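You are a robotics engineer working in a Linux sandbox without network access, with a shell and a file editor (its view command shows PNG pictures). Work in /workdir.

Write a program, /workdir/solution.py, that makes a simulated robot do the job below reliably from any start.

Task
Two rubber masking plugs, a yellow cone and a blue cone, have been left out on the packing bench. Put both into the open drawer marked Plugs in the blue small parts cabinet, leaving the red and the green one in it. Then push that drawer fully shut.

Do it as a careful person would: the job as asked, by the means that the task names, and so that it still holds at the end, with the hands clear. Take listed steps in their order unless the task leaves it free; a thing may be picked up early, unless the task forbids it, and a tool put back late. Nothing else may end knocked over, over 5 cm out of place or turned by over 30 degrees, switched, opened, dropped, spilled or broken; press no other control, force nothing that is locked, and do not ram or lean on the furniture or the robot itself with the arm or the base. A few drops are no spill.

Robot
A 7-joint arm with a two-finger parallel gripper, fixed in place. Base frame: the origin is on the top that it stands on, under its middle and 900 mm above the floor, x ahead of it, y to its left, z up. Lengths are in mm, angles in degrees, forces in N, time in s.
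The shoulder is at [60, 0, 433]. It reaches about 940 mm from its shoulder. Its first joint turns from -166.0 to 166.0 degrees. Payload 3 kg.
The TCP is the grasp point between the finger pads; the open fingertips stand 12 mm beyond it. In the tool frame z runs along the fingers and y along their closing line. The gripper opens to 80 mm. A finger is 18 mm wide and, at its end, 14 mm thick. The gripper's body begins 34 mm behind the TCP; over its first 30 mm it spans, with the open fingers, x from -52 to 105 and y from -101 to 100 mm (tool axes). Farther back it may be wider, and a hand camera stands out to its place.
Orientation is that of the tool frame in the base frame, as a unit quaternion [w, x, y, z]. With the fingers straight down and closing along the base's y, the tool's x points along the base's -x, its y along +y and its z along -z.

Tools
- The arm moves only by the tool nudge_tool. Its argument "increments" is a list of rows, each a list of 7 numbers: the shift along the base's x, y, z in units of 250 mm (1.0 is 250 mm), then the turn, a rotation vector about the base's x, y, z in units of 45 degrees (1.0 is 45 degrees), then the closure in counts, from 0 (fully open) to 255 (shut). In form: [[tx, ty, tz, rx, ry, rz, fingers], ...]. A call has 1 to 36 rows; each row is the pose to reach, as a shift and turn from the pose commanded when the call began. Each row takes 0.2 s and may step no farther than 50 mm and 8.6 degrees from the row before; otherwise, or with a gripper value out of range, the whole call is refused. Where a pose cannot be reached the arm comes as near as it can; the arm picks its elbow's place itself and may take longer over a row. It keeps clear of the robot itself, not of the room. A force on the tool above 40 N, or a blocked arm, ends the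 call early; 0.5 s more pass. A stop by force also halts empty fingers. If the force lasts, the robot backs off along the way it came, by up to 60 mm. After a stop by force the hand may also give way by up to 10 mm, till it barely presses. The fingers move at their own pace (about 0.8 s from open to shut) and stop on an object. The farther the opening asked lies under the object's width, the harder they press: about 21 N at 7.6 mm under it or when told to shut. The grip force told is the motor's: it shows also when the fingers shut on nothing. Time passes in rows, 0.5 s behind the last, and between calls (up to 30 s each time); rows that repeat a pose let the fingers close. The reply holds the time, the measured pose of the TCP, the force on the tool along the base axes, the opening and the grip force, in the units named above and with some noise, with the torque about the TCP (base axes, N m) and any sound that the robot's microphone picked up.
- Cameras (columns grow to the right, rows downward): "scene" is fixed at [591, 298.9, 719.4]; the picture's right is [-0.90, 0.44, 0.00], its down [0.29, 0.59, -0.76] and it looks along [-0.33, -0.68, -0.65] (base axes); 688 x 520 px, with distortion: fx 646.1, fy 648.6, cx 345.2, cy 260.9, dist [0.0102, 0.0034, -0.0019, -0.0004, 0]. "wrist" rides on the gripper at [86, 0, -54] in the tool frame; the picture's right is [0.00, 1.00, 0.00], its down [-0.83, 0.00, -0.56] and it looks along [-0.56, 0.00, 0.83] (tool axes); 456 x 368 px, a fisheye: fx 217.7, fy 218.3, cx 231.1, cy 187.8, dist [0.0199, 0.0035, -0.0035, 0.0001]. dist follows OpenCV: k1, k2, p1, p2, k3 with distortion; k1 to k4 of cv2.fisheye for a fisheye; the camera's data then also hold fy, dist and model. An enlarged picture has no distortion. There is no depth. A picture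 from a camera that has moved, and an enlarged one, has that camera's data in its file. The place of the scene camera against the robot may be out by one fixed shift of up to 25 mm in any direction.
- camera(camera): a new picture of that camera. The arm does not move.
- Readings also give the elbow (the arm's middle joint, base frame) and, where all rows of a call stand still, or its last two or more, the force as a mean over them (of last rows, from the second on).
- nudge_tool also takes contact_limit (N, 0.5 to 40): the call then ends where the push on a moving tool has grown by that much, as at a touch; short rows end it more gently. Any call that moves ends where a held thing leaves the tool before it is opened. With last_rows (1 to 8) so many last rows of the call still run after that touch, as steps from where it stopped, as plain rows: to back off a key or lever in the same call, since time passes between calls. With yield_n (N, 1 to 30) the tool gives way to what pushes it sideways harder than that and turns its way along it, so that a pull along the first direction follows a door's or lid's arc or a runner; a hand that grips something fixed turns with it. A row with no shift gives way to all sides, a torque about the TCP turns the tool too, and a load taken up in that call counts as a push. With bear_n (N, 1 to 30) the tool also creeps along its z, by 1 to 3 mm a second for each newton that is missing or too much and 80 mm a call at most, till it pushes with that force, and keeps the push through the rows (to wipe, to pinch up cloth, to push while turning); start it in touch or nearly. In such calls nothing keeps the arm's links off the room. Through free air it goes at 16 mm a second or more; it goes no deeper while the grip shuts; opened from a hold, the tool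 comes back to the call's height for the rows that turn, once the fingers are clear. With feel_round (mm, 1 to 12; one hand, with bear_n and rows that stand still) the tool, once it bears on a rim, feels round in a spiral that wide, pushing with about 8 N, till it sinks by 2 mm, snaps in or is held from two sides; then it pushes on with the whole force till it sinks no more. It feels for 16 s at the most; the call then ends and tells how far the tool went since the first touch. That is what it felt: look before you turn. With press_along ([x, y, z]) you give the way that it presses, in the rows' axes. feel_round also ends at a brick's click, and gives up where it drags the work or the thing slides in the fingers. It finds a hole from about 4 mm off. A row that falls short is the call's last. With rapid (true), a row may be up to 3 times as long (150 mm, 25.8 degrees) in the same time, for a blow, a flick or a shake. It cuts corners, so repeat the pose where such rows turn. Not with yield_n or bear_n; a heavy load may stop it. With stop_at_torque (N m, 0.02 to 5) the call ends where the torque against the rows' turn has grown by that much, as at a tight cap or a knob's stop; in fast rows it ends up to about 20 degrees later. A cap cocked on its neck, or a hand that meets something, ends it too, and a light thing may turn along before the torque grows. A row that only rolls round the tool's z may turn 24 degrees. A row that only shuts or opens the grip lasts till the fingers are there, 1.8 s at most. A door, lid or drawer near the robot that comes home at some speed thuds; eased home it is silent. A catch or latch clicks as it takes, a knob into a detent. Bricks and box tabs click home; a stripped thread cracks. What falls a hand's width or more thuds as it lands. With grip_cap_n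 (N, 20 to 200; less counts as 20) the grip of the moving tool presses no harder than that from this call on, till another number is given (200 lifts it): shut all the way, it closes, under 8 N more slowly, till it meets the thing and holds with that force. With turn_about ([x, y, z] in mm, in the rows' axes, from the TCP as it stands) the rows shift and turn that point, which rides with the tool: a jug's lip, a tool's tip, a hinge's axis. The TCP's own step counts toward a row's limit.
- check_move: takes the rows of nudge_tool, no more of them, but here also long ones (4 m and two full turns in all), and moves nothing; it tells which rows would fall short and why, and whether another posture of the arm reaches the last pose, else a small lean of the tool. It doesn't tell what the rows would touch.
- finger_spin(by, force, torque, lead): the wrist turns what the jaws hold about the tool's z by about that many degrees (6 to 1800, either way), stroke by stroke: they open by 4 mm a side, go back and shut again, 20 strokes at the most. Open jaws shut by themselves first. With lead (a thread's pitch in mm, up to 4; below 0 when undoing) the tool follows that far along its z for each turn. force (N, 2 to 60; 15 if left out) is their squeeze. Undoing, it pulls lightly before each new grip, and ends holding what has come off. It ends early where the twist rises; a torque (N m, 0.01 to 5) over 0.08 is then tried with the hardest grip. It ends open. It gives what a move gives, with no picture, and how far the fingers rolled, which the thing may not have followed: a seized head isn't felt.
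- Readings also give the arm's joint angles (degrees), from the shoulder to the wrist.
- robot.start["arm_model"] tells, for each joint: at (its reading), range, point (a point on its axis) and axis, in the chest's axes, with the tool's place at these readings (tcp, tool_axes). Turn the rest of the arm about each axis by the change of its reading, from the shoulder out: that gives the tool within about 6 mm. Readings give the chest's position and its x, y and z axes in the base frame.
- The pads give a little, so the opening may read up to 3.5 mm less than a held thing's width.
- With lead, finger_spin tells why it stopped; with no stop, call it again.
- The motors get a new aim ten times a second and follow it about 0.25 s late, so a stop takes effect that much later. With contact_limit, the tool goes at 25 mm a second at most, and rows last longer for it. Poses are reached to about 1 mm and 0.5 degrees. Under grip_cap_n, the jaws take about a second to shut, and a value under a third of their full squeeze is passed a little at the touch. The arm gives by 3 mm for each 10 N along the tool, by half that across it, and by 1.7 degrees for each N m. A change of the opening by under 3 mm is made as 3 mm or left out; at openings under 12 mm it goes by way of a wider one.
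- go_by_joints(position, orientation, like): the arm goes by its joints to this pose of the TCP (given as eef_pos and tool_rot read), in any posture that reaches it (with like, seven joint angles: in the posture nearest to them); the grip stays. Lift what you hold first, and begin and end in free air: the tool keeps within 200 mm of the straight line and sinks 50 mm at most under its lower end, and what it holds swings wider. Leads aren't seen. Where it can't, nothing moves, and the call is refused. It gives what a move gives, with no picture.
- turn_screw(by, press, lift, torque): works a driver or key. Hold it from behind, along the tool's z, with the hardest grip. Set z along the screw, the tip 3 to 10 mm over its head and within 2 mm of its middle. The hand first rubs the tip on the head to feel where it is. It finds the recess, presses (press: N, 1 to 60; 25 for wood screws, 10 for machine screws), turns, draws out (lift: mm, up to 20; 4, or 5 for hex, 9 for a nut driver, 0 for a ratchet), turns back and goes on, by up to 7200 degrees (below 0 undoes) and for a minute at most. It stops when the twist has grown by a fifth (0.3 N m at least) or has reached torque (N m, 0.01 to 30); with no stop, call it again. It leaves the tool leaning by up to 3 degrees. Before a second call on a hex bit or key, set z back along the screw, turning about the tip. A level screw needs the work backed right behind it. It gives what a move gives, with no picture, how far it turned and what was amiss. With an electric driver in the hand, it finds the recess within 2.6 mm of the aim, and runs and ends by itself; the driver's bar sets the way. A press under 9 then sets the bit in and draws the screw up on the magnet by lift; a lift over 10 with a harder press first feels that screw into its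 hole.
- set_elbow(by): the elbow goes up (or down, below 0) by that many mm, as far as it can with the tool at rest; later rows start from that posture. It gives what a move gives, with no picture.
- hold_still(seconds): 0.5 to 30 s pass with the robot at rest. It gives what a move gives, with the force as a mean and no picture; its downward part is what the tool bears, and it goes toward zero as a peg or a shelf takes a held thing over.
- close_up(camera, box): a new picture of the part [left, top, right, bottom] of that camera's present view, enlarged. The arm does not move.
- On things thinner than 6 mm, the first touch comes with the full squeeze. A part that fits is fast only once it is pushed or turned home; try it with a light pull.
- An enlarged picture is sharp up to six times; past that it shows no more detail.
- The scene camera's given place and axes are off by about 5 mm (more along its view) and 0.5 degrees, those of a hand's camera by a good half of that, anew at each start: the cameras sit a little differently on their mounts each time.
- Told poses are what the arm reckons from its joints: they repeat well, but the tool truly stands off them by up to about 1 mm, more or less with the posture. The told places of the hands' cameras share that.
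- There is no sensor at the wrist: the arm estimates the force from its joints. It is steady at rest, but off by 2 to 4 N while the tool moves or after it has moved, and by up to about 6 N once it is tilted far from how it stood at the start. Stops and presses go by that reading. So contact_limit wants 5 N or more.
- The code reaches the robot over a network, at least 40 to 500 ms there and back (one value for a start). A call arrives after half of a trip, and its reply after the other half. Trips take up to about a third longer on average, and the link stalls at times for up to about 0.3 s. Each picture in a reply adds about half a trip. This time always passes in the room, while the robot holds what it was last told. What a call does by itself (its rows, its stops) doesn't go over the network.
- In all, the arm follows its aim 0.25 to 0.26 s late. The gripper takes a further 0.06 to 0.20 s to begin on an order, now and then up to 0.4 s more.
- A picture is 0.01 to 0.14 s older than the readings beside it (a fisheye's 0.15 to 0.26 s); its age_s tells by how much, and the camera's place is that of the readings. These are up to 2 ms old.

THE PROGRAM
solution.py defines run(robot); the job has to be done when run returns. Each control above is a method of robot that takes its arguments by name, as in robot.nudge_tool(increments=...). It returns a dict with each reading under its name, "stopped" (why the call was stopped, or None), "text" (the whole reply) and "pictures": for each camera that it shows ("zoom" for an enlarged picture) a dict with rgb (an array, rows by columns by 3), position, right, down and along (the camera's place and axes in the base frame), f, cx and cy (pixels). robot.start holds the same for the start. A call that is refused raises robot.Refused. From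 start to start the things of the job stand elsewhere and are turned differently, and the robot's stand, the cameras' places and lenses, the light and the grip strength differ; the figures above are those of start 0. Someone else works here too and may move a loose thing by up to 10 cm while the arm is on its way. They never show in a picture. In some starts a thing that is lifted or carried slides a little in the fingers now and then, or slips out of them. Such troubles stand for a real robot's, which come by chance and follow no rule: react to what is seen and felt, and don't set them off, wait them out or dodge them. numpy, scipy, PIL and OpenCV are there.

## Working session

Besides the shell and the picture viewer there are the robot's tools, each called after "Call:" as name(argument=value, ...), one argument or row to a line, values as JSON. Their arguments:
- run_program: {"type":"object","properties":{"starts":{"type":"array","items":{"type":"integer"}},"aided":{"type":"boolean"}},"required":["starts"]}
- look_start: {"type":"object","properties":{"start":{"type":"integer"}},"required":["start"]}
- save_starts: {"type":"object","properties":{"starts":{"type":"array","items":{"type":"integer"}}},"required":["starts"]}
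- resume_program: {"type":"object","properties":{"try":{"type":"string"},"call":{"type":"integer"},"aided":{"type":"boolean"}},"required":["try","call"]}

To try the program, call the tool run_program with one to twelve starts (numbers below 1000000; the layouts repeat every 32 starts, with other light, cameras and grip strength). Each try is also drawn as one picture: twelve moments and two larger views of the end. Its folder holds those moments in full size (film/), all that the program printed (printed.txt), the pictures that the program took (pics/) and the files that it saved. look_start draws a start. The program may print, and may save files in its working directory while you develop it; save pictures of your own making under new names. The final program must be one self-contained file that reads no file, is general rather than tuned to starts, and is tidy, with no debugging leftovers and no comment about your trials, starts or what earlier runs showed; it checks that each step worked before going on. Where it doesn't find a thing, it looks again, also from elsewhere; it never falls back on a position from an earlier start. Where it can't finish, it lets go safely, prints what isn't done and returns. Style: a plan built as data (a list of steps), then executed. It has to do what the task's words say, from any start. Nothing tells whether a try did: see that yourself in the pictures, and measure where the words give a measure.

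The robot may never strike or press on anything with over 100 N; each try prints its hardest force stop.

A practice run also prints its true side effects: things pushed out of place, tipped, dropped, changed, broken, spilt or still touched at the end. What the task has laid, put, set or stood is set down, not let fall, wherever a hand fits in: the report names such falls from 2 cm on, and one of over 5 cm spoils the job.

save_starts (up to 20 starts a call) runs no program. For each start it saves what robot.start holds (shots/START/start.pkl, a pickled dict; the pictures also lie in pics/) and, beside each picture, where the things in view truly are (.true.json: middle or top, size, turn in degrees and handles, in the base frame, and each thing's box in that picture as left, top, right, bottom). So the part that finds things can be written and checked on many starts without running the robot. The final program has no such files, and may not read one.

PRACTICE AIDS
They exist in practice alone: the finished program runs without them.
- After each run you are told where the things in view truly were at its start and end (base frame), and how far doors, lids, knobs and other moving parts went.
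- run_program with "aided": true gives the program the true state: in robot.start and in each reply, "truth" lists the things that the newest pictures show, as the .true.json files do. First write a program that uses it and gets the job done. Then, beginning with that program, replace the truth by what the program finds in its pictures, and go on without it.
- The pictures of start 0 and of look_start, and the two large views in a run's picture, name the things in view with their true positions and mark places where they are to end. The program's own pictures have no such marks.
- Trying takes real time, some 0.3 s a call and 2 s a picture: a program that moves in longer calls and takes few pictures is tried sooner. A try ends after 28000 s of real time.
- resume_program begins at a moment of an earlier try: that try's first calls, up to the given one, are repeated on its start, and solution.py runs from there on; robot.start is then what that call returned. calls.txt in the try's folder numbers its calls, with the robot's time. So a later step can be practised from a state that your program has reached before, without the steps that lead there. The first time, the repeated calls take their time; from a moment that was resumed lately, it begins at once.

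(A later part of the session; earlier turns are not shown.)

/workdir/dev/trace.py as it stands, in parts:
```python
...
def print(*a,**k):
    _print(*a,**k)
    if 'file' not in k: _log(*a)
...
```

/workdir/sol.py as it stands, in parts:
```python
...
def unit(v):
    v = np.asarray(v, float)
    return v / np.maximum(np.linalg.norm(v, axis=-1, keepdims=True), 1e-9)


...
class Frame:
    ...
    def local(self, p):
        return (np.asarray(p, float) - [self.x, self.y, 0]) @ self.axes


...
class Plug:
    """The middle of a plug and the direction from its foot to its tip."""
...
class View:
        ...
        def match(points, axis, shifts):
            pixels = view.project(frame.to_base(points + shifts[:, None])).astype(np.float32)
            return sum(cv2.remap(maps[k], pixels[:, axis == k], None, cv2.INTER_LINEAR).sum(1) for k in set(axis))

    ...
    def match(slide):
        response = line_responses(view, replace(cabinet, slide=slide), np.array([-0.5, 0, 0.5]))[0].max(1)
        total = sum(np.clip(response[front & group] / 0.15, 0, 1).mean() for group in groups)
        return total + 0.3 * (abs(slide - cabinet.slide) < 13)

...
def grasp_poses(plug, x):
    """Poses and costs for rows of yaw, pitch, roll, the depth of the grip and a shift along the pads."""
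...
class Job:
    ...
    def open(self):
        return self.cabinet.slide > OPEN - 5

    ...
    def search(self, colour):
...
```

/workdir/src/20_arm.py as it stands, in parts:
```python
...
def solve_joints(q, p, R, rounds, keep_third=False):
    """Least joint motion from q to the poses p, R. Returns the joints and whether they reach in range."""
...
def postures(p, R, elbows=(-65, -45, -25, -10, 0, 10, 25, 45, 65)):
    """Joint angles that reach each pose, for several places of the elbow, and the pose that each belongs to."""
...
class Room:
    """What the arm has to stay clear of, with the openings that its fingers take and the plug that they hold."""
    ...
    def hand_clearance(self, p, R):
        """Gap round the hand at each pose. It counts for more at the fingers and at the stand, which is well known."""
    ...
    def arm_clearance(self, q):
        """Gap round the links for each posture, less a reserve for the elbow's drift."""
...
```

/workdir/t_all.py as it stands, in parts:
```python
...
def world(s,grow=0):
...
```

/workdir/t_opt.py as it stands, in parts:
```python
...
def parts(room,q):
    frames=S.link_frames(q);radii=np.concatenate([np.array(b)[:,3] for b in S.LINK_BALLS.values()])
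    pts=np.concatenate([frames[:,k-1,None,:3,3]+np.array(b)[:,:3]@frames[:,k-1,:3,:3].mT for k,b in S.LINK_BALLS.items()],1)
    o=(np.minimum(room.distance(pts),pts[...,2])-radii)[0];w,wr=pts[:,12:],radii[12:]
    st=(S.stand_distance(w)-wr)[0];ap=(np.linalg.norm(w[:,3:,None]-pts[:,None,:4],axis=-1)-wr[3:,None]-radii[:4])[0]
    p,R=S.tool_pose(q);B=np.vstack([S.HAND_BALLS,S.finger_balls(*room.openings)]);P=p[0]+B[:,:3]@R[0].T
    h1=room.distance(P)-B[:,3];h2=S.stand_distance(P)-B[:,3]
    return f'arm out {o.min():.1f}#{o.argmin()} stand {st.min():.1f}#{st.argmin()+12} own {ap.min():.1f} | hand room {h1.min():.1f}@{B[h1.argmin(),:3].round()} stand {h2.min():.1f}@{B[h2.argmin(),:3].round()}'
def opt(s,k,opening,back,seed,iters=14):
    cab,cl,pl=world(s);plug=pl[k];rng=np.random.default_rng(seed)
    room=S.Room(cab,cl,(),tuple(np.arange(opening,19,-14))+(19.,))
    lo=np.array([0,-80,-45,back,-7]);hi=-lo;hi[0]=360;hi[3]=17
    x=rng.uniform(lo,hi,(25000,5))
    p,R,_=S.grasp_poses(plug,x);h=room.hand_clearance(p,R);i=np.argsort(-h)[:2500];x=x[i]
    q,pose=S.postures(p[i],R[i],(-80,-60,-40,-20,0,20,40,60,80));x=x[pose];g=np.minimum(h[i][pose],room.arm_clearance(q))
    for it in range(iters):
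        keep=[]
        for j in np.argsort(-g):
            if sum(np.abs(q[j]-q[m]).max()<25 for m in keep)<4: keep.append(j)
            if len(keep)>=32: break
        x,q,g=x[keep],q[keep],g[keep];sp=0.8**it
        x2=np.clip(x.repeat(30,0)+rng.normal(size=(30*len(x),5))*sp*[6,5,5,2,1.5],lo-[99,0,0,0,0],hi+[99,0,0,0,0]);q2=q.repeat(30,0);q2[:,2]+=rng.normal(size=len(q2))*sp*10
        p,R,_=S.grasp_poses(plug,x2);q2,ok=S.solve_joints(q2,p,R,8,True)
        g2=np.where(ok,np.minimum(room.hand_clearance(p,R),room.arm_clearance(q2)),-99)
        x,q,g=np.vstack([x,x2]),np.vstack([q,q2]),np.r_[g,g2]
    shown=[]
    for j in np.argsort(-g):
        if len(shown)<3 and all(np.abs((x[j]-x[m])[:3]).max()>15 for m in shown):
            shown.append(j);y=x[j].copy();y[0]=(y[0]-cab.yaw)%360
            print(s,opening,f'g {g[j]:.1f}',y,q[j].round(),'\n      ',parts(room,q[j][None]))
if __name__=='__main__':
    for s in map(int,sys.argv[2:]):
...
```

View /workdir/runs/023_start30/film.png

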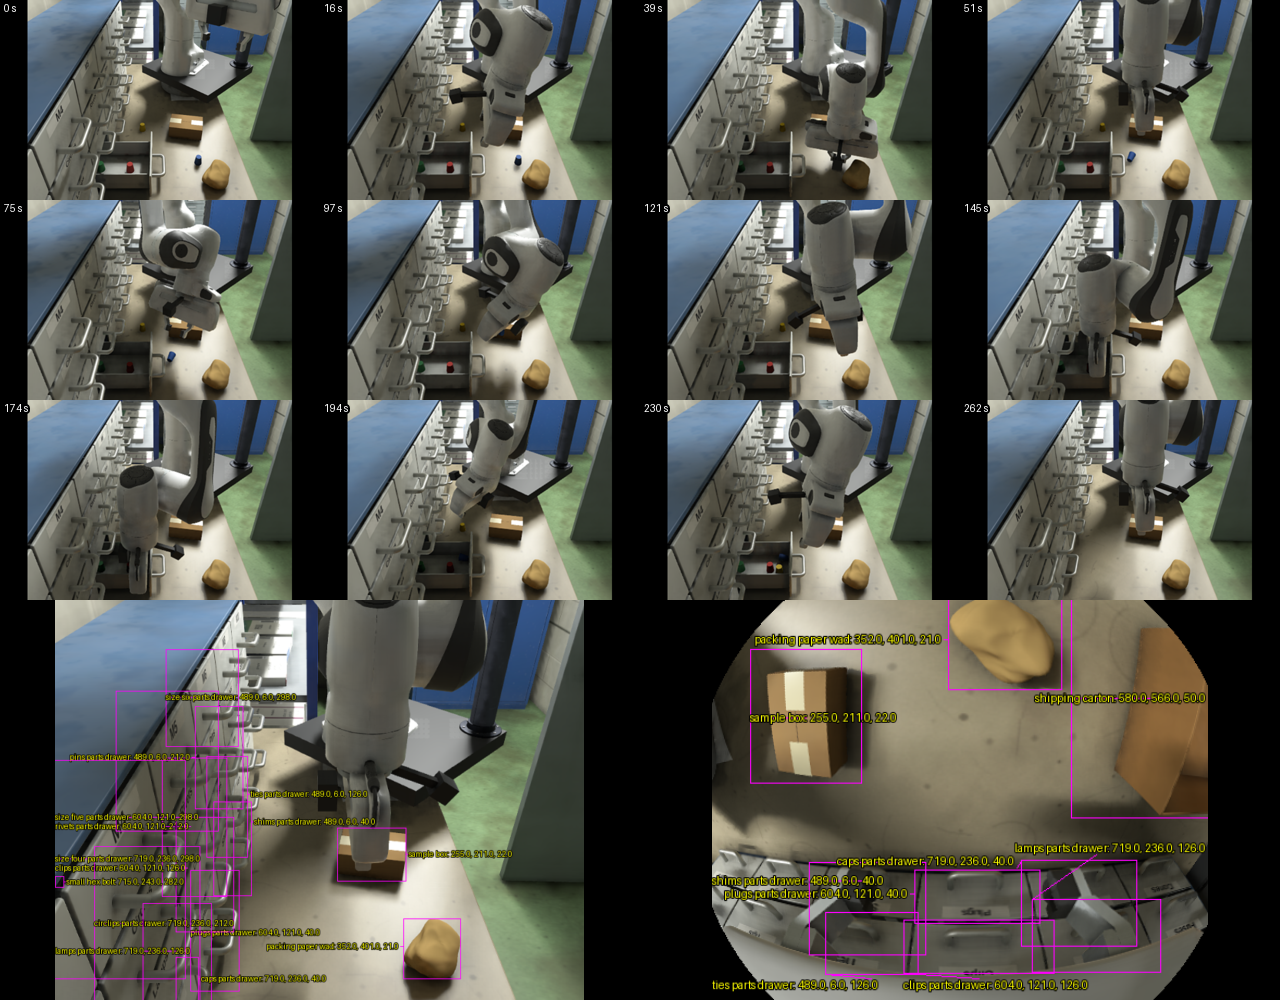

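```bash
cd /workdir && for s in 21 23 25 30; do echo == $s; grep -v "  see" runs/023_start$s/log.txt | grep -B9 -E "setback" | cut -c1-190; done
```

```text
== 21
 59 nudge [-270.2  159.7   61. ] w 36.0 F [0.6, -1.6, 0.0] [-41  37 -27 163  95  20  98]   
 61 nudge [-266.8  152.9  100.7] w 36.0 F [1.1, 0.7, -0.3] [-37  27 -32 168 102  13  93]   
plan_grasp gap 10.6 m 11 [-266.4  155.3   20.9] ypr [-37.  15.   0.] s 131 n 1/8 q [-34.  23. -30. 169.  95.  12.  99.] 0s
 64 nudge [-267.3  160.6   61.6] w 36.0 F [-0.2, 0.3, 0.5] [-41  37 -27 163  95  20  99]   
 66 nudge [-266.5  155.7   21. ] w 36.0 F [-0.9, -1.3, -0.5] [-43  47 -24 156 103  23  93]   
 67 nudge [-266.5  155.7   20.9] w 16.4 F [-0.8, -1.5, -0.5] [-43  47 -24 156 103  23  93]   
 68 nudge [-244.4  165.3  106.3] w 16.4 F [-0.2, -0.8, -0.3] [-35  23 -29 169  94  12 100]   
plan_stowing gap 6.3 m 10 [11.2 98.  44.3] ypr [90. -0.  0.] s 131 n 2/10 q [-36.  22. -29. 147.  37.  17.  35.] 0s
 70 go_by [-132.7  183.3  151. ] w 0.0 F [-0.3, 0.1, 0.5] [-69   4  -4 168  50  22  33] the held thing left the tool; the commanded pose is now the measured one  
  setback: a move was stopped (the held thing left the tool; the commanded pose is now the measured one)
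== 23
done: make room beside it
plan_grasp gap 10.4 m 10 [-284.   152.9   21.8] ypr [39. 16.  2.] s 130 n 1/12 q [ -22.   19.    2.  159.  -84.   15. -154.] 4s
 47 nudge [-168.   160.4  103.1] w 36.6 F [1.0, 0.5, 0.9] [ -20   19    1  159  -84   14 -154]   
 49 nudge [-242.3  156.3   48.6] w 36.6 F [1.3, 0.6, 0.9] [ -22   32   -4  157 -104   12 -138]   
 51 nudge [-284.2  153.1   21.6] w 36.6 F [0.8, 1.3, 1.2] [ -27   39   -3  155 -118   14 -129]   
 52 nudge [-284.1  153.    21.6] w 16.8 F [0.8, 1.4, 1.2] [ -27   39   -3  155 -118   14 -129]   
 53 nudge [-168.   160.2  103.4] w 16.8 F [1.0, 0.8, 1.9] [ -18   19   -1  159  -83   14 -154]   
plan_stowing gap 7.1 m 8 [11.1 98.  45.1] ypr [90.  0. -0.] s 130 n 2/10 q [ 34.  30. -41. 138.  47.  26.  43.] 0s
 57 go_by [-24.5 146.6 146.4] w 0.0 F [1.0, 0.3, -0.1] [ 25  22 -30 145  38  22  19] the held thing left the tool; the commanded pose is now the measured one  
  setback: a move was stopped (the held thing left the tool; the commanded pose is now the measured one)
== 25
plan_grasp gap 10.6 m 11 [-273.9  197.1   20.9] ypr [-15.  15.   0.] s 130 n 1/7 q [ -11.   22.   32.  164.  -49.   19. -140.] 1s
 46 nudge [-263.1  197.2  102.9] w 35.8 F [0.0, 0.8, 4.2] [ -11   22   32  164  -49   18 -140]   
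 48 nudge [-264.2  196.8   59.6] w 35.8 F [-0.5, -1.1, 4.9] [  -1   32   19  158  -63   15 -129]   
 50 nudge [-273.7  197.2   21.3] w 35.8 F [-0.1, 1.4, 5.2] [   8   40   10  152  -77   10 -117]   
 51 nudge [-273.7  197.4   21.4] w 16.9 F [-0.9, 1.2, 4.4] [   8   40    9  152  -77   10 -116]   
 52 nudge [-263.5  197.4  103. ] w 0.0 F [0.7, -0.2, 2.7] [ -12   22   32  164  -50   18 -140] stopped in row 7: the held thing left the tool; the commanded pose is now the measured one  
  check every row is in reach
 54 nudge [-262.5  196.1  103. ] w 0.0 F [1.0, -1.0, 4.1] [ -12   22   32  164  -49   18 -141]   
 55 nudge [-261.9  196.   103.1] w 0.0 F [-0.7, -0.8, 4.1] [ -11   22   32  164  -50   18 -140]   
  setback: the yellow plug is not between the fingers
== 30
done: find the cabinet and the plugs
plan_grasp gap 11.2 m 12 [-42.3 266.8  21. ] ypr [-15.   0.  -0.] s 130 n 1/7 q [  50.   26.   -0.  147.    0.    7. -161.] 0s
 14 nudge [-42.3 266.5 105.1] w 35.8 F [0.2, -1.4, -0.9] [  49   26    0  147    0    8 -161]   
 16 nudge [-42.1 267.4  62.1] w 35.8 F [-1.2, 0.6, 0.5] [  49   34    0  144   -1    2 -160]   
 18 nudge [-42.5 267.1  21.9] w 35.8 F [-0.1, 1.0, 0.4] [  50   42    0  140   -2   -2 -159]   
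 19 nudge [-42.6 267.2  22. ] w 16.2 F [0.2, 1.1, 0.1] [  50   42    0  140   -2   -2 -159]   
 20 nudge [-42.3 265.5 104.9] w 16.2 F [-1.5, 0.0, -0.9] [  50   26   -1  147    1    7 -161]   
plan_stowing gap 5.0 m 8 [-11.3  98.   43. ] ypr [90.  0.  0.] s 130 n 2/10 q [ 78.  31. -40. 137.  49.  26.  41.] 0s
 21 go_by [-21.2 182.2 188.1] w 0.0 F [0.2, -0.7, -1.6] [ 71  16 -29 141  -5  32 -49] the held thing left the tool; the commanded pose is now the measured one  
  setback: a move was stopped (the held thing left the tool; the commanded pose is now the measured one)
--
find_clutter [[256, 210, 34, 81, 105, 47], [355, 401, 0, 88, 54, 36], [585, 543, 45, 231, 189, 94]]
plan_grasp gap 9.5 m 3 [-57.3 186.5  17. ] ypr [-30. -30.  -0.] s 130 n 1/8 q [   7.   27.   28.  146. -128.   28.  -37.] 1s
 34 nudge [-68.8 197.8 107.3] w 36.3 F [-1.3, -0.1, 0.1] [   8   27   27  146 -128   28  -37]   
 36 nudge [-68.3 198.   51.5] w 36.3 F [0.2, 1.1, -0.8] [   9   38   26  142 -136   34  -33]   
 38 nudge [-56.8 186.5  17. ] w 36.3 F [-1.6, 0.3, 0.8] [   7   46   25  137 -146   37  -29]   
 39 nudge [-56.8 186.5  16.9] w 17.8 F [-1.4, 0.2, 0.6] [   7   46   25  137 -145   36  -29]   
 40 nudge [-68.8 197.4 108.1] w 17.8 F [-1.8, 0.4, -1.5] [   8   27   27  146 -128   28  -37]   
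plan_relay gap 18.9 m 11 [-98.9 250.   17. ] ypr [180. -30.   0.] s 130 n 1/8 q [  9.  32.  35. 137. -24.  50.  21.] 1s
 43 go_by [-99.1 260.2 112.8] w 0.0 F [0.5, -0.2, -1.1] [  9  32  35 137 -24  50  21] the held thing left the tool; the commanded pose is now the measured one  
  setback: a move was stopped (the held thing left the tool; the commanded pose is now the measured one)
```

```bash
cd /workdir && cat > t_drops.py <<'E'
import re,glob,numpy as np
for f in sorted(glob.glob('runs/*/log.txt')):
    L=open(f).read().split('\n');prev=None
    for i,l in enumerate(L):
        m=re.match(r' (\d+) (\w+) \[(.*?)\] w (\S+)',l)
        if m and 'held thing' in l:
            # colour = the one missing/being carried
            done=''.join(L[:i]);c='y' if 'done: make room' in done else 'b'
            nxt=[x for x in L[i:] if x.startswith('  see') and re.search(c+r'\[',x)][:4]
            pos=re.search(c+r'\[(.*?)\]',nxt[-1]).group(1) if nxt else None
            a=np.array(m.group(3).split(),float)
            b=np.array(pos.split(),float) if pos else None
            print(f[5:-8],m.group(2),'from',prev,'stop',a,'->',b,'d %.0f'%np.linalg.norm((a-b)[:2]) if pos else '')
        if m: prev=np.array(m.group(3).split(),float)
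E
python t_drops.py; cat t_map.py; grep -n "go_by" runs/023_start30/calls.txt | head -20; sed -n 15,30p runs/023_start30/calls.txt | cut -c1-150
```

```text
013_start1 nudge from [-157.6  108.    21.5] stop [-149.2  131.1  110.9] -> [-149.6  131.3   13. ] d 0
013_start1 nudge from [-149.9  131.    21.1] stop [-142.2  138.9  102.9] -> [-145.7  119.4    9.5] d 20
013_start1 go_by from [-140.7  139.4  105. ] stop [-24.1 187.7 145.8] -> [ 21.1 243.6  13. ] d 72
017_start31 go_by from [-180.9  208.   102.4] stop [-59.2 145.9 139.2] -> [-84.4 153.1  13. ] d 26
017_start6 go_by from [-151.   162.2  109.6] stop [-55.4 197.9 174.8] -> [-181.8  176.2    9.5] d 128
022_start16 go_by from [-185.   126.1  109.1] stop [-75.1 187.7 195.3] -> [-153.2  202.8   13. ] d 80
023_start21 go_by from [-244.4  165.3  106.3] stop [-132.7  183.3  151. ] -> [-125.   349.2    9.5] d 166
023_start23 go_by from [-168.   160.2  103.4] stop [-24.5 146.6 146.4] -> [-44.6 166.8  13. ] d 28
023_start25 nudge from [-273.7  197.4   21.4] stop [-263.5  197.4  103. ] -> [-275.5  230.1    9.5] d 35
023_start30 go_by from [-42.3 265.5 104.9] stop [-21.2 182.2 188.1] -> [-55.7 185.7   9.5] d 35
023_start30 go_by from [-68.8 197.4 108.1] stop [-99.1 260.2 112.8] -> [118.8 233.6   9.5] d 220
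from t_all import *
rng=np.random.default_rng(int(sys.argv[1]))
for s in map(int,sys.argv[2:]):
    cab,cl,pl=world(s)
    print(s,'cab',np.round([cab.x,cab.y,cab.yaw]),'y',pl[0].centre[:2],cab.local(pl[0].centre)[:2],'b',pl[1].centre[:2],cab.local(pl[1].centre)[:2], 'plate gap y %.0f b %.0f'%tuple(S.box_distance(p.centre*[1,1,0]+85*S.UP,*S.PLATE) for p in pl))
3:3 6.3 s go_by_joints
5:5 9.3 s go_by_joints
7:7 13.0 s go_by_joints
9:9 15.9 s go_by_joints
11:11 20.5 s go_by_joints
13:13 28.0 s go_by_joints
21:21 44.5 s go_by_joints
22:22 48.9 s go_by_joints
25:25 54.8 s go_by_joints
27:27 57.7 s go_by_joints
29:29 62.4 s go_by_joints
31:31 68.7 s go_by_joints
32:32 70.8 s go_by_joints
33:33 73.0 s go_by_joints
41:41 94.8 s go_by_joints
42:42 96.6 s go_by_joints
43:43 98.8 s go_by_joints
44:44 101.6 s go_by_joints
47:47 107.4 s go_by_joints
49:49 110.3 s go_by_joints
15 30.2 s camera
16 33.3 s nudge_tool
17 33.5 s camera
18 36.4 s nudge_tool
19 38.6 s nudge_tool
20 40.8 s nudge_tool
21 44.5 s go_by_joints
22 48.9 s go_by_joints
23 51.0 s nudge_tool
24 51.3 s camera
25 54.8 s go_by_joints
26 55.0 s camera
27 57.7 s go_by_joints
28 58.0 s camera
29 62.4 s go_by_joints
30 62.6 s camera
```

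```bash
cd /workdir && cat > t_opt3.py <<'E'
from t_opt import *
def poses(plug,x):
    p,R,c=S.grasp_poses(plug,x[:,:5])
    side=S.unit(R[...,1]*[1,1,0])
    return p+side*x[:,5:6],R
def opt3(s,centre,shift,depth,roll,seed=0,iters=14,slide=130,axis=S.UP):
    cab,cl,pl=world(s);cab=replace(cab,slide=slide);plug=S.Plug(np.r_[centre,13 if axis[2]>.7 else 9.5],axis) if centre is not None else pl[0];rng=np.random.default_rng(seed)
    room=S.Room(cab,cl,(),tuple(np.arange(36+2*shift,19,-14))+(19.,))
    lo=np.array([0,-80,-roll,depth,-5,-shift]);hi=-lo;hi[0]=360;hi[3]=17
    x=rng.uniform(lo,hi,(20000,6))
    p,R=poses(plug,x);h=room.hand_clearance(p,R);i=np.argsort(-h)[:2000];x=x[i]
    q,pose=S.postures(p[i],R[i],(-60,-40,-20,0,20,40,60));x=x[pose];g=np.minimum(h[i][pose],room.arm_clearance(q))
    for it in range(iters):
        keep=[]
        for j in np.argsort(-g):
            if sum(np.abs(q[j]-q[m]).max()<25 for m in keep)<4: keep.append(j)
            if len(keep)>=32: break
        x,q,g=x[keep],q[keep],g[keep];sp=0.8**it
        x2=np.clip(x.repeat(30,0)+rng.normal(size=(30*len(x),6))*sp*[6,5,5,2,1.5,4],lo-[99,0,0,0,0,0],hi+[99,0,0,0,0,0]);q2=q.repeat(30,0);q2[:,2]+=rng.normal(size=len(q2))*sp*10
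        p,R=poses(plug,x2);q2,ok=S.solve_joints(q2,p,R,8,True)
        g2=np.where(ok,np.minimum(room.hand_clearance(p,R),room.arm_clearance(q2)),-99)
        x,q,g=np.vstack([x,x2]),np.vstack([q,q2]),np.r_[g,g2]
    j=g.argmax();y=x[j].copy();y[0]=(y[0]-cab.yaw)%360
    print(s,cab.local(plug.centre)[:2],'shift',shift,f'g {g[j]:.1f}',y,q[j].round(),'\n      ',parts(room,q[j][None]),flush=True)
if __name__=='__main__':
    for s,c in ((3,None),(6,(62,-156))):
        for shift,depth,roll in ((0,3.5,30),(22,15,10),(22,12,20),(22,3.5,30)):
            opt3(s,c,shift,depth,roll)
E
time python t_opt3.py
```

```text
Traceback (most recent call last):
  File "/workdir/t_opt3.py", line 28, in <module>
    opt3(s,c,shift,depth,roll)
    ~~~~^^^^^^^^^^^^^^^^^^^^^^
  File "/workdir/t_opt3.py", line 10, in opt3
    x=rng.uniform(lo,hi,(20000,6))
  File "numpy/random/_generator.pyx", line 1112, in numpy.random._generator.Generator.uniform
  File "numpy/random/_common.pyx", line 619, in numpy.random._common.cont
  File "numpy/random/_common.pyx", line 524, in numpy.random._common.cont_broadcast_2
  File "numpy/random/_common.pyx", line 387, in numpy.random._common.check_array_constraint
ValueError: high - low < 0

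real	0m0.459s
user	0m0.530s
sys	0m0.058s
```

```bash
cd /workdir && sed -i 's/for shift,depth,roll in ((0,3.5,30)/for shift,depth,roll in ((0.01,3.5,30)/' t_opt3.py && time python t_opt3.py
```

```text
3 [-307.   118.5] shift 0.01 g -2.8 [ 88.7 -17.9  16.6   3.6   1.5  -0. ] [106.  45. -27. 161.  93.  34. -18.] 
       arm out -0.3#21 stand 39.9#19 own 183.0 | hand room 7.3@[ -30.  -18. -117.] stand -0.5@[ 96.  11. -54.]
3 [-307.   118.5] shift 22 g -10.2 [ 89.7 -21.2   8.9  15.    5.   20.9] [ 98.  44. -24. 160.  98.  35. -27.] 
       arm out -9.0#22 stand 50.3#19 own 191.2 | hand room 5.0@[   0.    0. -140.] stand -2.0@[ 96.  11. -54.]
3 [-307.   118.5] shift 22 g -7.4 [ 88.9 -20.    9.4  12.1   4.3  22. ] [103.  44. -26. 160. 100.  37. -25.] 
       arm out -5.8#21 stand 49.3#19 own 190.0 | hand room 7.1@[ -30.  -18. -117.] stand -1.4@[ 13. -11. -39.]
3 [-307.   118.5] shift 22 g -0.7 [ 87.8 -16.7  12.9   3.5   0.8  15.4] [111.  45. -30. 161.  99.  37. -19.] 
       arm out 2.3#21 stand 44.4#19 own 184.9 | hand room 11.1@[ -30.  -18. -117.] stand -0.1@[ 13.  21. -39.]
6 [-451.   117.5] shift 0.01 g -5.2 [136.4 -66.4  29.8   7.8   4.3   0. ] [ 40.  85. -36. 145.  56.  67. -50.] 
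       arm out -3.1#24 stand 54.2#23 own 263.7 | hand room -1.8@[ -12.  -76. -130.] stand -1.0@[  0.  27. -74.]
6 [-451.   117.5] shift 22 g -8.0 [150.1 -62.1  10.   15.2  -3.8  10.9] [-15.  55. -21. 152.   0.  37. -14.] 
       arm out -6.5#24 stand 51.3#23 own 214.5 | hand room -4.6@[ -12.  -76. -130.] stand -1.6@[  0.  40. -74.]
6 [-451.   117.5] shift 22 g -7.5 [145.7 -67.6  18.9  12.1   3.4   6.3] [  2.  62. -26. 149.  16.  44. -24.] 
       arm out -5.8#24 stand 53.3#23 own 240.5 | hand room -1.0@[ -12.  -76. -130.] stand -1.5@[  0.  27. -74.]
6 [-451.   117.5] shift 22 g -4.3 [139.5 -66.1  30.    4.3   2.6  -7. ] [ 14.  67. -29. 149.  25.  45. -28.] 
       arm out 2.2#24 stand 54.8#23 own 250.9 | hand room -2.9@[ -12.  -76. -130.] stand -0.8@[  0.  40. -74.]
real	0m34.762s
user	0m34.189s
sys	0m0.764s
```

Call:
run_program(
  starts=[3,35,38],
)

```text
start 3: the program ran to its end; ended at 191 s after 86 calls; force stops 0; side effects: none; picture: runs/024_start3/film.png
truly, at the start (base frame, mm): masking cone middle [155.0, 106.0, 13.0], turned -20.0 degrees; parts plugs top [245.0, 413.0, 21.0], turned -90.0 degrees; masking cone middle [76.0, 293.0, 13.0], turned 0.0 degrees; plugs parts drawer middle [211.0, 413.0, 40.0], slid to 130.0 (shut 0.0, open 152.0); packing paper wad middle [-35.0, 432.0, 21.0]; size four parts drawer middle [341.0, 576.0, 298.0], slid to 0.0 (shut 0.0, open 152.0); size five parts drawer middle [341.0, 413.0, 298.0], slid to 0.0 (shut 0.0, open 152.0); shipping carton middle [10.0, 710.0, 50.0], turned -90.0 degrees; circlips parts drawer middle [341.0, 576.0, 212.0], slid to 0.0 (shut 0.0, open 152.0); rivets parts drawer middle [341.0, 413.0, 212.0], slid to 0.0 (shut 0.0, open 152.0); masking cone middle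 [204.0, 416.0, 34.0], turned -90.0 degrees; size three parts drawer middle [341.0, 739.0, 298.0], slid to 0.0 (shut 0.0, open 152.0); sample box middle [-20.0, 279.0, 22.0], turned -100.0 degrees; lamps parts drawer middle [341.0, 576.0, 126.0], slid to 0.0 (shut 0.0, open 152.0)
truly, at the end (base frame, mm): plugs parts drawer middle [341.0, 413.0, 40.0], slid to -0.0 (shut 0.0, open 152.0); packing paper wad middle [-35.0, 432.0, 21.0]; sample box middle [-20.0, 279.0, 22.0], turned -100.0 degrees; rivets parts drawer middle [341.0, 413.0, 212.0], slid to 0.0 (shut 0.0, open 152.0); clips parts drawer middle [341.0, 413.0, 126.0], slid to 0.0 (shut 0.0, open 152.0); size five parts drawer middle [341.0, 413.0, 298.0], slid to 0.0 (shut 0.0, open 152.0); pins parts drawer middle [341.0, 250.0, 212.0], slid to 0.0 (shut 0.0, open 152.0); ties parts drawer middle [341.0, 250.0, 126.0], slid to 0.0 (shut 0.0, open 152.0); size six parts drawer middle [341.0, 250.0, 298.0], slid to 0.0 (shut 0.0, open 152.0); circlips parts drawer middle [341.0, 576.0, 212.0], slid to 0.0 (shut 0.0, open 152.0); lamps parts drawer middle [341.0, 576.0, 126.0], slid to 0.0 (shut 0.0, open 152.0); shims parts drawer middle [341.0, 250.0, 40.0], slid to -0.0 (shut 0.0, open 152.0); size four parts drawer middle [341.0, 576.0, 298.0], slid to 0.0 (shut 0.0, open 152.0); caps parts drawer middle [341.0, 576.0, 40.0], slid to 0.0 (shut 0.0, open 152.0); shipping carton middle [10.0, 710.0, 50.0], turned -90.0 degrees; steel shim middle [416.0, 252.0, 22.0], turned -82.0 degrees
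truly, parts that move: plugs parts drawer slides from 0 (shut) to 152 (open) mm: 130 at the start, -0 to 130 on the way, -0 at the end; size four parts drawer slides from 0 (shut) to 152 (open) mm: 0 at the start, 0 to 0 on the way, 0 at the end; size five parts drawer slides from 0 (shut) to 152 (open) mm: 0 at the start, 0 to 0 on the way, 0 at the end; circlips parts drawer slides from 0 (shut) to 152 (open) mm: 0 at the start, 0 to 0 on the way, 0 at the end; rivets parts drawer slides from 0 (shut) to 152 (open) mm: 0 at the start, 0 to 0 on the way, 0 at the end; size three parts drawer slides from 0 (shut) to 152 (open) mm: 0 at the start, 0 to 0 on the way, 0 at the end; lamps parts drawer slides from 0 (shut) to 152 (open) mm: 0 at the start, 0 to 0 on the way, 0 at the end; size six parts drawer slides from 0 (shut) to 152 (open) mm: 0 at the start, 0 to 0 on the way, 0 at the end
done: find the cabinet and the plugs
done: put the blue plug into the drawer
done: make room beside it
done: put the yellow plug into the drawer
done: see that the plugs are in the drawer
done: push the drawer shut

start 35: the program ran to its end; ended at 688 s after 235 calls; force stops 0; side effects: none; picture: runs/024_start35/film.png
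truly, at the start (base frame, mm): masking cone middle [155.0, 106.0, 13.0], turned -20.0 degrees; parts plugs top [245.0, 413.0, 21.0], turned -90.0 degrees; masking cone middle [76.0, 293.0, 13.0], turned 0.0 degrees; plugs parts drawer middle [211.0, 413.0, 40.0], slid to 130.0 (shut 0.0, open 152.0); packing paper wad middle [-35.0, 432.0, 21.0]; shipping carton middle [10.0, 710.0, 50.0], turned -90.0 degrees; size four parts drawer middle [341.0, 576.0, 298.0], slid to 0.0 (shut 0.0, open 152.0); circlips parts drawer middle [341.0, 576.0, 212.0], slid to 0.0 (shut 0.0, open 152.0); size five parts drawer middle [341.0, 413.0, 298.0], slid to 0.0 (shut 0.0, open 152.0); masking cone middle [204.0, 416.0, 34.0], turned -90.0 degrees; rivets parts drawer middle [341.0, 413.0, 212.0], slid to 0.0 (shut 0.0, open 152.0); lamps parts drawer middle [341.0, 576.0, 126.0], slid to 0.0 (shut 0.0, open 152.0); size three parts drawer middle [341.0, 739.0, 298.0], slid to 0.0 (shut 0.0, open 152.0); washers parts drawer middle [341.0, 739.0, 212.0], slid to 0.0 (shut 0.0, open 152.0); clips parts drawer middle [341.0, 413.0, 126.0], slid to 0.0 (shut 0.0, open 152.0); sample box middle [-20.0, 279.0, 22.0], turned -100.0 degrees
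truly, at the end (base frame, mm): masking cone middle [232.0, 380.0, 34.0], turned -8.0 degrees; plugs parts drawer middle [273.0, 413.0, 40.0], slid to 68.6 (shut 0.0, open 152.0); pins parts drawer middle [341.0, 250.0, 212.0], slid to 0.0 (shut 0.0, open 152.0); springs parts drawer middle [341.0, 87.0, 212.0], slid to 0.0 (shut 0.0, open 152.0); ties parts drawer middle [341.0, 250.0, 126.0], slid to 0.0 (shut 0.0, open 152.0); tips parts drawer middle [341.0, 87.0, 126.0], slid to 0.0 (shut 0.0, open 152.0); size six parts drawer middle [341.0, 250.0, 298.0], slid to -0.0 (shut 0.0, open 152.0); size eight parts drawer middle [341.0, 87.0, 298.0], slid to 0.0 (shut 0.0, open 152.0); shims parts drawer middle [341.0, 250.0, 40.0], slid to -0.0 (shut 0.0, open 152.0); keys parts drawer middle [341.0, 87.0, 40.0], slid to 0.0 (shut 0.0, open 152.0); rivets parts drawer middle [341.0, 413.0, 212.0], slid to 0.0 (shut 0.0, open 152.0); sample box middle [-20.0, 279.0, 22.0], turned -100.0 degrees; clips parts drawer middle [341.0, 413.0, 126.0], slid to 0.0 (shut 0.0, open 152.0); masking cone middle [266.0, 416.0, 34.0], turned -90.0 degrees; seals parts drawer middle [341.0, -76.0, 212.0], slid to 0.0 (shut 0.0, open 152.0); size five parts drawer middle [341.0, 413.0, 298.0], slid to 0.0 (shut 0.0, open 152.0)
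truly, parts that move: plugs parts drawer slides from 0 (shut) to 152 (open) mm: 130 at the start, 68.6 to 130 on the way, 68.6 at the end; size four parts drawer slides from 0 (shut) to 152 (open) mm: 0 at the start, 0 to 0 on the way, 0 at the end; circlips parts drawer slides from 0 (shut) to 152 (open) mm: 0 at the start, 0 to 0 on the way, 0 at the end; size five parts drawer slides from 0 (shut) to 152 (open) mm: 0 at the start, 0 to 0 on the way, 0 at the end; rivets parts drawer slides from 0 (shut) to 152 (open) mm: 0 at the start, 0 to 0 on the way, 0 at the end; lamps parts drawer slides from 0 (shut) to 152 (open) mm: 0 at the start, 0 to 0 on the way, 0 at the end; size three parts drawer slides from 0 (shut) to 152 (open) mm: 0 at the start, 0 to 0 on the way, 0 at the end; washers parts drawer slides from 0 (shut) to 152 (open) mm: 0 at the start, 0 to 0 on the way, 0 at the end
done: find the cabinet and the plugs
  setback: the blue plug is not where it was
done: put the blue plug into the drawer
done: make room beside it
  setback: the hand met something on its way to the yellow plug
  setback: the arm has drifted into a posture that leaves no room
  setback: the hand has no room to take the yellow plug
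  setback: there is no way to the drawer's handle
  setback: the hand has no room to take the yellow plug
  setback: there is no way to the drawer's handle
  setback: there is no way to the drawer's handle
  setback: there is no way to the drawer's handle
  setback: the hand has no room to take the yellow plug
  setback: the hand has no room to take the yellow plug
  setback: there is no way to the drawer's handle
  setback: there is no way to the drawer's handle
  setback: the hand met something on its way to the yellow plug
not done (the hand met something on its way to the yellow plug): put the yellow plug into the drawer; see that the plugs are in the drawer; push the drawer shut

start 38: the program ran to its end; ended at 189 s after 91 calls; force stops 0; side effects: none; picture: runs/024_start38/film.png
truly, at the start (base frame, mm): masking cone middle [128.0, -143.0, 13.0], turned 111.0 degrees; parts plugs top [513.0, -245.0, 21.0], turned 180.0 degrees; masking cone middle [350.0, -134.0, 13.0], turned -48.0 degrees; plugs parts drawer middle [513.0, -211.0, 40.0], slid to 130.0 (shut 0.0, open 152.0); size five parts drawer middle [513.0, -341.0, 298.0], slid to 0.0 (shut 0.0, open 152.0); size six parts drawer middle [350.0, -341.0, 298.0], slid to 0.0 (shut 0.0, open 152.0); rivets parts drawer middle [513.0, -341.0, 212.0], slid to 0.0 (shut 0.0, open 152.0); pins parts drawer middle [350.0, -341.0, 212.0], slid to 0.0 (shut 0.0, open 152.0); size four parts drawer middle [676.0, -341.0, 298.0], slid to 0.0 (shut 0.0, open 152.0); size eight parts drawer middle [187.0, -341.0, 298.0], slid to 0.0 (shut 0.0, open 152.0); clips parts drawer middle [513.0, -341.0, 126.0], slid to 0.0 (shut 0.0, open 152.0); circlips parts drawer middle [676.0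, -341.0, 212.0], slid to 0.0 (shut 0.0, open 152.0); ties parts drawer middle [350.0, -341.0, 126.0], slid to 0.0 (shut 0.0, open 152.0); springs parts drawer middle [187.0, -341.0, 212.0], slid to 0.0 (shut 0.0, open 152.0); lamps parts drawer middle [676.0, -341.0, 126.0], slid to 0.0 (shut 0.0, open 152.0); masking cone middle [516.0, -204.0, 34.0], turned -180.0 degrees
truly, at the end (base frame, mm): plugs parts drawer middle [513.0, -341.0, 40.0], slid to -0.0 (shut 0.0, open 152.0); packing paper wad middle [532.0, 35.0, 21.0]; rivets parts drawer middle [513.0, -341.0, 212.0], slid to 0.0 (shut 0.0, open 152.0); clips parts drawer middle [513.0, -341.0, 126.0], slid to 0.0 (shut 0.0, open 152.0); size five parts drawer middle [513.0, -341.0, 298.0], slid to 0.0 (shut 0.0, open 152.0); pins parts drawer middle [350.0, -341.0, 212.0], slid to 0.0 (shut 0.0, open 152.0); ties parts drawer middle [350.0, -341.0, 126.0], slid to 0.0 (shut 0.0, open 152.0); sample box middle [248.0, 20.0, 22.0], turned 170.0 degrees; size six parts drawer middle [350.0, -341.0, 298.0], slid to 0.0 (shut 0.0, open 152.0); circlips parts drawer middle [676.0, -341.0, 212.0], slid to 0.0 (shut 0.0, open 152.0); lamps parts drawer middle [676.0, -341.0, 126.0], slid to 0.0 (shut 0.0, open 152.0); shims parts drawer middle [350.0, -341.0, 40.0], slid to 0.0 (shut 0.0, open 152.0); size four parts drawer middle [676.0, -341.0, 298.0], slid to 0.0 (shut 0.0, open 152.0); caps parts drawer middle [676.0, -341.0, 40.0], slid to 0.0 (shut 0.0, open 152.0); shipping carton middle [810.0, -10.0, 50.0], turned 180.0 degrees; masking cap middle [678.0, -337.0, 29.0], turned -179.0 degrees
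truly, parts that move: plugs parts drawer slides from 0 (shut) to 152 (open) mm: 130 at the start, -0 to 130 on the way, -0 at the end; size five parts drawer slides from 0 (shut) to 152 (open) mm: 0 at the start, 0 to 0 on the way, 0 at the end; size six parts drawer slides from 0 (shut) to 152 (open) mm: 0 at the start, 0 to 0 on the way, 0 at the end; rivets parts drawer slides from 0 (shut) to 152 (open) mm: 0 at the start, 0 to 0 on the way, 0 at the end; pins parts drawer slides from 0 (shut) to 152 (open) mm: 0 at the start, 0 to 0 on the way, 0 at the end; size four parts drawer slides from 0 (shut) to 152 (open) mm: 0 at the start, 0 to 0 on the way, 0 at the end; size eight parts drawer slides from 0 (shut) to 152 (open) mm: 0 at the start, 0 to 0 on the way, 0 at the end; clips parts drawer slides from 0 (shut) to 152 (open) mm: 0 at the start, 0 to 0 on the way, 0 at the end
done: find the cabinet and the plugs
done: put the blue plug into the drawer
done: make room beside it
done: put the yellow plug into the drawer
done: see that the plugs are in the drawer
done: push the drawer shut
```

```bash
cd /workdir && for s in 3 35; do echo == $s; sed -n '/done: make room/,$p' runs/024_start$s/log.txt | grep -vE "  see|fit_cab|measure_sl|find_clut" | cut -c1-210 | head -75; done
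```

```text
== 3
done: make room beside it
plan_grasp gap -2.8 m -32 [-307.6  118.    32. ] ypr [ 89. -18.  17.] s 131 n 2/35 q [ 89.  23.  -3. 163. 116.  -7. -36.] 5s
plan_grasp NONE 10s
 50 nudge [-248.8   92.6  114.5] w 35.7 F [-1.4, -1.3, 0.1] [ 90  23  -4 163 114  -7 -34]   
 52 nudge [-296.3  105.7   72.5] w 35.7 F [-0.3, -1.8, 0.2] [ 84  29  -9 166  95  10 -24]   
 54 nudge [-305.9  112.6   45.6] w 35.7 F [-0.4, -2.0, 0.4] [ 82  36  -8 163  90  13 -19]   
 55 nudge [-309.4  115.7   39.5] w 35.7 F [-1.0, -2.2, 1.8] [ 81  38  -9 163  83  16 -14]   
 56 nudge [-305.7  117.9   34. ] w 35.7 F [-2.2, -1.8, 1.5] [ 81  39  -9 162  83  16 -14]   
 57 nudge [-305.6  118.    34. ] w 35.7 F [-2.2, -1.7, 1.5] [ 81  39  -9 162  83  16 -14]   
 58 nudge [-305.6  117.7   34.6] w 14.3 F [-0.4, -1.8, 4.9] [ 81  38  -9 162  82  16 -14]   
 59 nudge [-286.9  101.9   91.3] w 14.3 F [-0.4, 0.1, -1.6] [ 84  25  -7 167 104   5 -33]   
 60 nudge [-248.8   93.   114.6] w 14.3 F [-1.7, -2.0, 0.6] [ 89  23  -3 162 116  -7 -37]   
plan_stowing gap 5.9 m 14 [ 11.9 104.   57.4] ypr [90.  0.  0.] s 131 n 2/9 q [112.  21. -28. 146.  33.  18.  53.] 0s
 65 nudge [ 11.5 103.9  65.9] w 14.3 F [-1.2, -1.1, 0.0] [ 97  36 -12 139  47  10  40]   
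 66 nudge [ 11.8 104.5  58. ] w 14.3 F [0.8, -0.4, -1.3] [ 94  37 -10 138  49   8  38]   
 67 nudge [ 11.7 104.1  58. ] w 20.3 F [-0.5, -1.5, -0.6] [ 95  37 -10 138  49   8  38]   
 68 nudge [ 12.5 117.8 153. ] w 20.3 F [-0.7, 0.0, 0.5] [111  20 -27 146  32  18  53]   
 72 nudge [  0.1 160.3 169.9] w 79.8 F [-0.7, -1.2, -1.8] [ 80  13   4 148 -52  25 -48]   
done: put the yellow plug into the drawer
done: see that the plugs are in the drawer
plan_slide gap 6.7 m 12 [ -0.  185.8  49.5] ypr [-75. -52.   0.] s 131 n 1/6 q [101.  29.   2. 141. -85.  53. -13.] 1s
 77 nudge [  0.1 194.6 113.8] w 0.0 F [-1.9, 2.1, -1.5] [100  28   2 141 -85  53 -13]   
 78 nudge [ -0.4 186.1  49. ] w 0.0 F [-1.5, 0.5, -0.1] [100  40   2 134 -90  53  -7]   
 79 nudge [-0.9 54.3 49.1] w 0.0 F [-6.9, -0.8, -0.1] [  90   41   -7  135 -108   46   -4]   
 80 nudge [-0.4 46.5 49.2] w 0.0 F [-4.3, -1.4, 3.1] [  88   40   -8  134 -110   45   -4] stopped in row 15: the force on the tool changed by as much as was asked; the commanded po  
 81 nudge [  0.4 184.8  49.4] w 0.0 F [-1.2, 1.5, 0.3] [ 98  40   3 135 -91  54  -6]   
 82 nudge [  0.6 194.3 113.4] w 0.0 F [-1.9, 0.5, -2.7] [ 97  29   5 141 -86  54 -14]   
 85 nudge [-20.1 200.  189.8] w 80.1 F [-1.3, -1.1, -0.5] [ 82   6   6 157  -2  17  90]   
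done: push the drawer shut
real 249s
== 35
done: make room beside it
plan_grasp gap -3.3 m -34 [-306.2  118.2   31.8] ypr [ 88. -18.  17.] s 131 n 2/40 q [122.  14. -28. 170. 105.  -2. -22.] 5s
plan_grasp NONE 4s
 69 nudge [-219.1  105.8  146.2] w 36.5 F [0.3, 1.2, 1.7] [120  14 -27 169 107  -2 -25]   
 71 nudge [-280.4   96.5   94.1] w 36.5 F [0.0, 1.2, 2.4] [112  28 -28 168 105  14 -27]   
 72 nudge [-293.3  102.2   69.3] w 36.5 F [0.2, 2.5, 1.2] [108  34 -25 166 102  19 -22]   
 74 nudge [-309.9  109.3   46.2] w 36.5 F [-0.1, -0.3, 0.9] [104  40 -23 164  94  25 -17]   
 75 nudge [-311.6  112.2   39.3] w 36.5 F [0.0, 2.7, 0.8] [102  42 -23 163  91  26 -16]   
 76 nudge [-307.   115.9   34.6] w 36.5 F [-0.3, 2.0, 1.2] [ 86  39 -13 162  83  20 -13]   
 77 nudge [-306.9  115.9   34.7] w 36.5 F [-0.5, 2.1, 1.0] [ 86  39 -13 162  83  20 -13]   95.9, 261.1, 626.0]
out of reach, approached as far as the arm can: row 3 (row 3: the arm would meet the robot's body; short by 3.
  check every row is in reach
 79 nudge [-306.4  113.9   34.7] w 36.5 F [-1.1, 1.7, -0.3] [ 86  39 -13 162  83  20 -13]   
 80 nudge [-306.5  114.    34.7] w 36.5 F [-1.2, 1.8, -0.4] [ 86  39 -13 162  83  20 -13]   95.9, 261.1, 626.0]
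out of reach, approached as far as the arm can: row 3 (row 3: the arm would meet the robot's body; short by 4.
  setback: the hand met something on its way to the yellow plug
 81 nudge [-255.6   96.4  112.5] w 36.5 F [0.0, 0.7, 1.6] [ 95  20 -12 167 110   2 -33]   
 82 nudge [-219.3  106.4  146. ] w 36.5 F [-0.3, -0.9, 0.4] [ 99  14  -9 165 120  -7 -43]   
 86 nudge [-20.2 199.8 190.3] w 80.0 F [-1.8, -0.1, 1.7] [ 91   6  -2 157   1  17  87]   
plan_grasp gap -3.4 m -37 [-306.5  119.1   31.5] ypr [ 88. -18.  17.] s 130 n 2/37 q [ 45.  20.  33. 163. 120. -21. -51.] 7s
plan_grasp gap -3.2 m -34 [-306.4  118.2   31.9] ypr [ 88. -18.  17.] s 66 n 2/42 q [ 86.   8.  -1. 162. 134. -19. -54.] 6s
 100 nudge [-259.4   91.9  146.1] w 35.8 F [0.4, 3.2, -1.5] [ 47  19  31 163 121 -20 -51]   
 102 nudge [-297.1  101.3   83. ] w 35.8 F [-1.2, 1.5, 1.3] [ 46  31  22 163 105 -10 -41]   
  setback: the arm has drifted into a posture that leaves no room
 103 nudge [-259.5   91.2  145.8] w 35.8 F [0.6, 1.7, 0.8] [ 52  19  25 162 126 -19 -57]   
 107 nudge [-19.7 199.9 190.1] w 79.4 F [-1.9, 0.6, -0.3] [117   6 -27 157  10  18  80]   
plan_grasp NONE 4s
plan_grasp gap -3.4 m -34 [-305.6  117.7   31.8] ypr [ 89. -18.  17.] s 66 n 2/34 q [ 33.  15.  45. 163. 129. -24. -63.] 7s
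plan_slide gap 6.7 m 9 [ -0.  185.6  49.5] ypr [-75. -52.   0.] s 131 n 1/6 q [104.  29.  -5. 141. -85.  47. -11.] 1s
 119 nudge [  3.9 177.5 110.2] w 0.0 F [0.6, 0.5, 1.2] [102  28  -2 141 -86  48 -11]   
 120 nudge [ -0.1 185.3  49.8] w 0.0 F [-0.5, -1.3, 1.4] [103  40  -2 135 -89  51  -7]   
 121 nudge [ -0.2 114.6  49.5] w 0.0 F [-5.8, -0.5, -1.8] [ 99  40  -8 136 -99  46  -5]   
 122 nudge [ -0.6 183.1  49.8] w 0.0 F [3.3, 0.1, 1.2] [103  40  -2 135 -90  51  -6]   
 123 nudge [  4.5 177.  110.7] w 0.0 F [0.3, 0.6, -1.4] [100  28  -1 141 -86  49 -11]   
 126 nudge [-20.2 199.5 189.8] w 80.0 F [-0.5, -0.3, 1.4] [ 87   6   1 157   0  17  88]   
plan_grasp NONE 4s
plan_grasp NONE 4s
  setback: the hand has no room to take the yellow plug
plan_grasp gap -3.3 m -33 [-306.6  117.5   31.6] ypr [ 90. -18.  16.] s 130 n 2/37 q [134.  12. -46. 170. 108.  10. -23.] 10s
plan_grasp gap -2.9 m -36 [-306.6  117.5   31.6] ypr [ 90. -18.  17.] s 69 n 2/28 q [ 53.  25.  28. 164. 106. -21. -35.] 13s
plan_slide NONE 0s
  setback: there is no way to the drawer's handle
plan_grasp NONE 13s
plan_grasp NONE 3s
  setback: the hand has no room to take the yellow plug
plan_grasp gap -3.3 m -36 [-306.2  117.6   31.7] ypr [ 89. -18.  17.] s 130 n 2/35 q [101.   9. -12. 164. 128. -14. -55.] 6s
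plan_grasp gap -2.9 m -33 [-306.1  118.9   32.1] ypr [ 88. -18.  17.] s 69 n 2/36 q [ 14.  17.  61. 161. 134. -26. -70.] 6s
plan_slide NONE 0s
  setback: there is no way to the drawer's handle
plan_grasp gap -3.3 m -36 [-307.3  117.4   31.6] ypr [ 89. -18.  17.] s 130 n 2/33 q [ 32.  17.  45. 162. 128. -26. -63.] 7s
plan_grasp NONE 4s
plan_slide NONE 0s
  setback: there is no way to the drawer's handle
plan_grasp gap -3.0 m -34 [-307.4  119.7   32.2] ypr [ 87. -18.  17.] s 130 n 2/41 q [105.   7. -21. 165. 130. -14. -53.] 6s
plan_grasp NONE 9s
plan_slide NONE 0s
  setback: there is no way to the drawer's handle
plan_grasp NONE 4s
plan_grasp NONE 20s
  setback: the hand has no room to take the yellow plug
plan_grasp NONE 9s
plan_grasp NONE 10s
  setback: the hand has no room to take the yellow plug
plan_grasp gap -3.2 m -34 [-307.3  118.3   31.9] ypr [ 88. -18.  17.] s 130 n 3/33 q [ 43.  19.  37. 163. 124. -24. -57.] 7s
plan_grasp gap -3.5 m -35 [-307.3  119.1   31.9] ypr [ 88. -18.  17.] s 69 n 2/37 q [ 69.  10.  13. 162. 129. -20. -46.] 7s
plan_slide NONE 0s
  setback: there is no way to the drawer's handle
plan_grasp gap -3.4 m -34 [-306.6  118.4   31.8] ypr [ 89. -18.  17.] s 130 n 2/36 q [ 74.   5.  11. 161. 140. -20. -61.] 5s
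plan_grasp gap -3.3 m -34 [-306.6  118.8   32. ] ypr [ 88. -18.  17.] s 69 n 2/38 q [ 54.  11.  29. 162. 133. -21. -61.] 6s
plan_slide NONE 0s
  setback: there is no way to the drawer's handle
plan_grasp NONE 4s
plan_grasp gap -3.4 m -37 [-307.7  118.8   31.8] ypr [ 88. -18.  17.] s 70 n 2/39 q [ 70.   8.  12. 162. 136. -20. -61.] 7s
 232 nudge [-235.6   85.5  187.4] w 36.2 F [-0.8, 1.2, 0.3] [ 66   8  16 162 135 -21 -59]   
 234 nudge [-255.4   92.   113.8] w 36.2 F [0.5, 2.0, 0.8] [ 78  20  -3 163 128  -1 -58] stopped in row 8: the arm was blocked (forearm on something outside); the commanded pose i  
```

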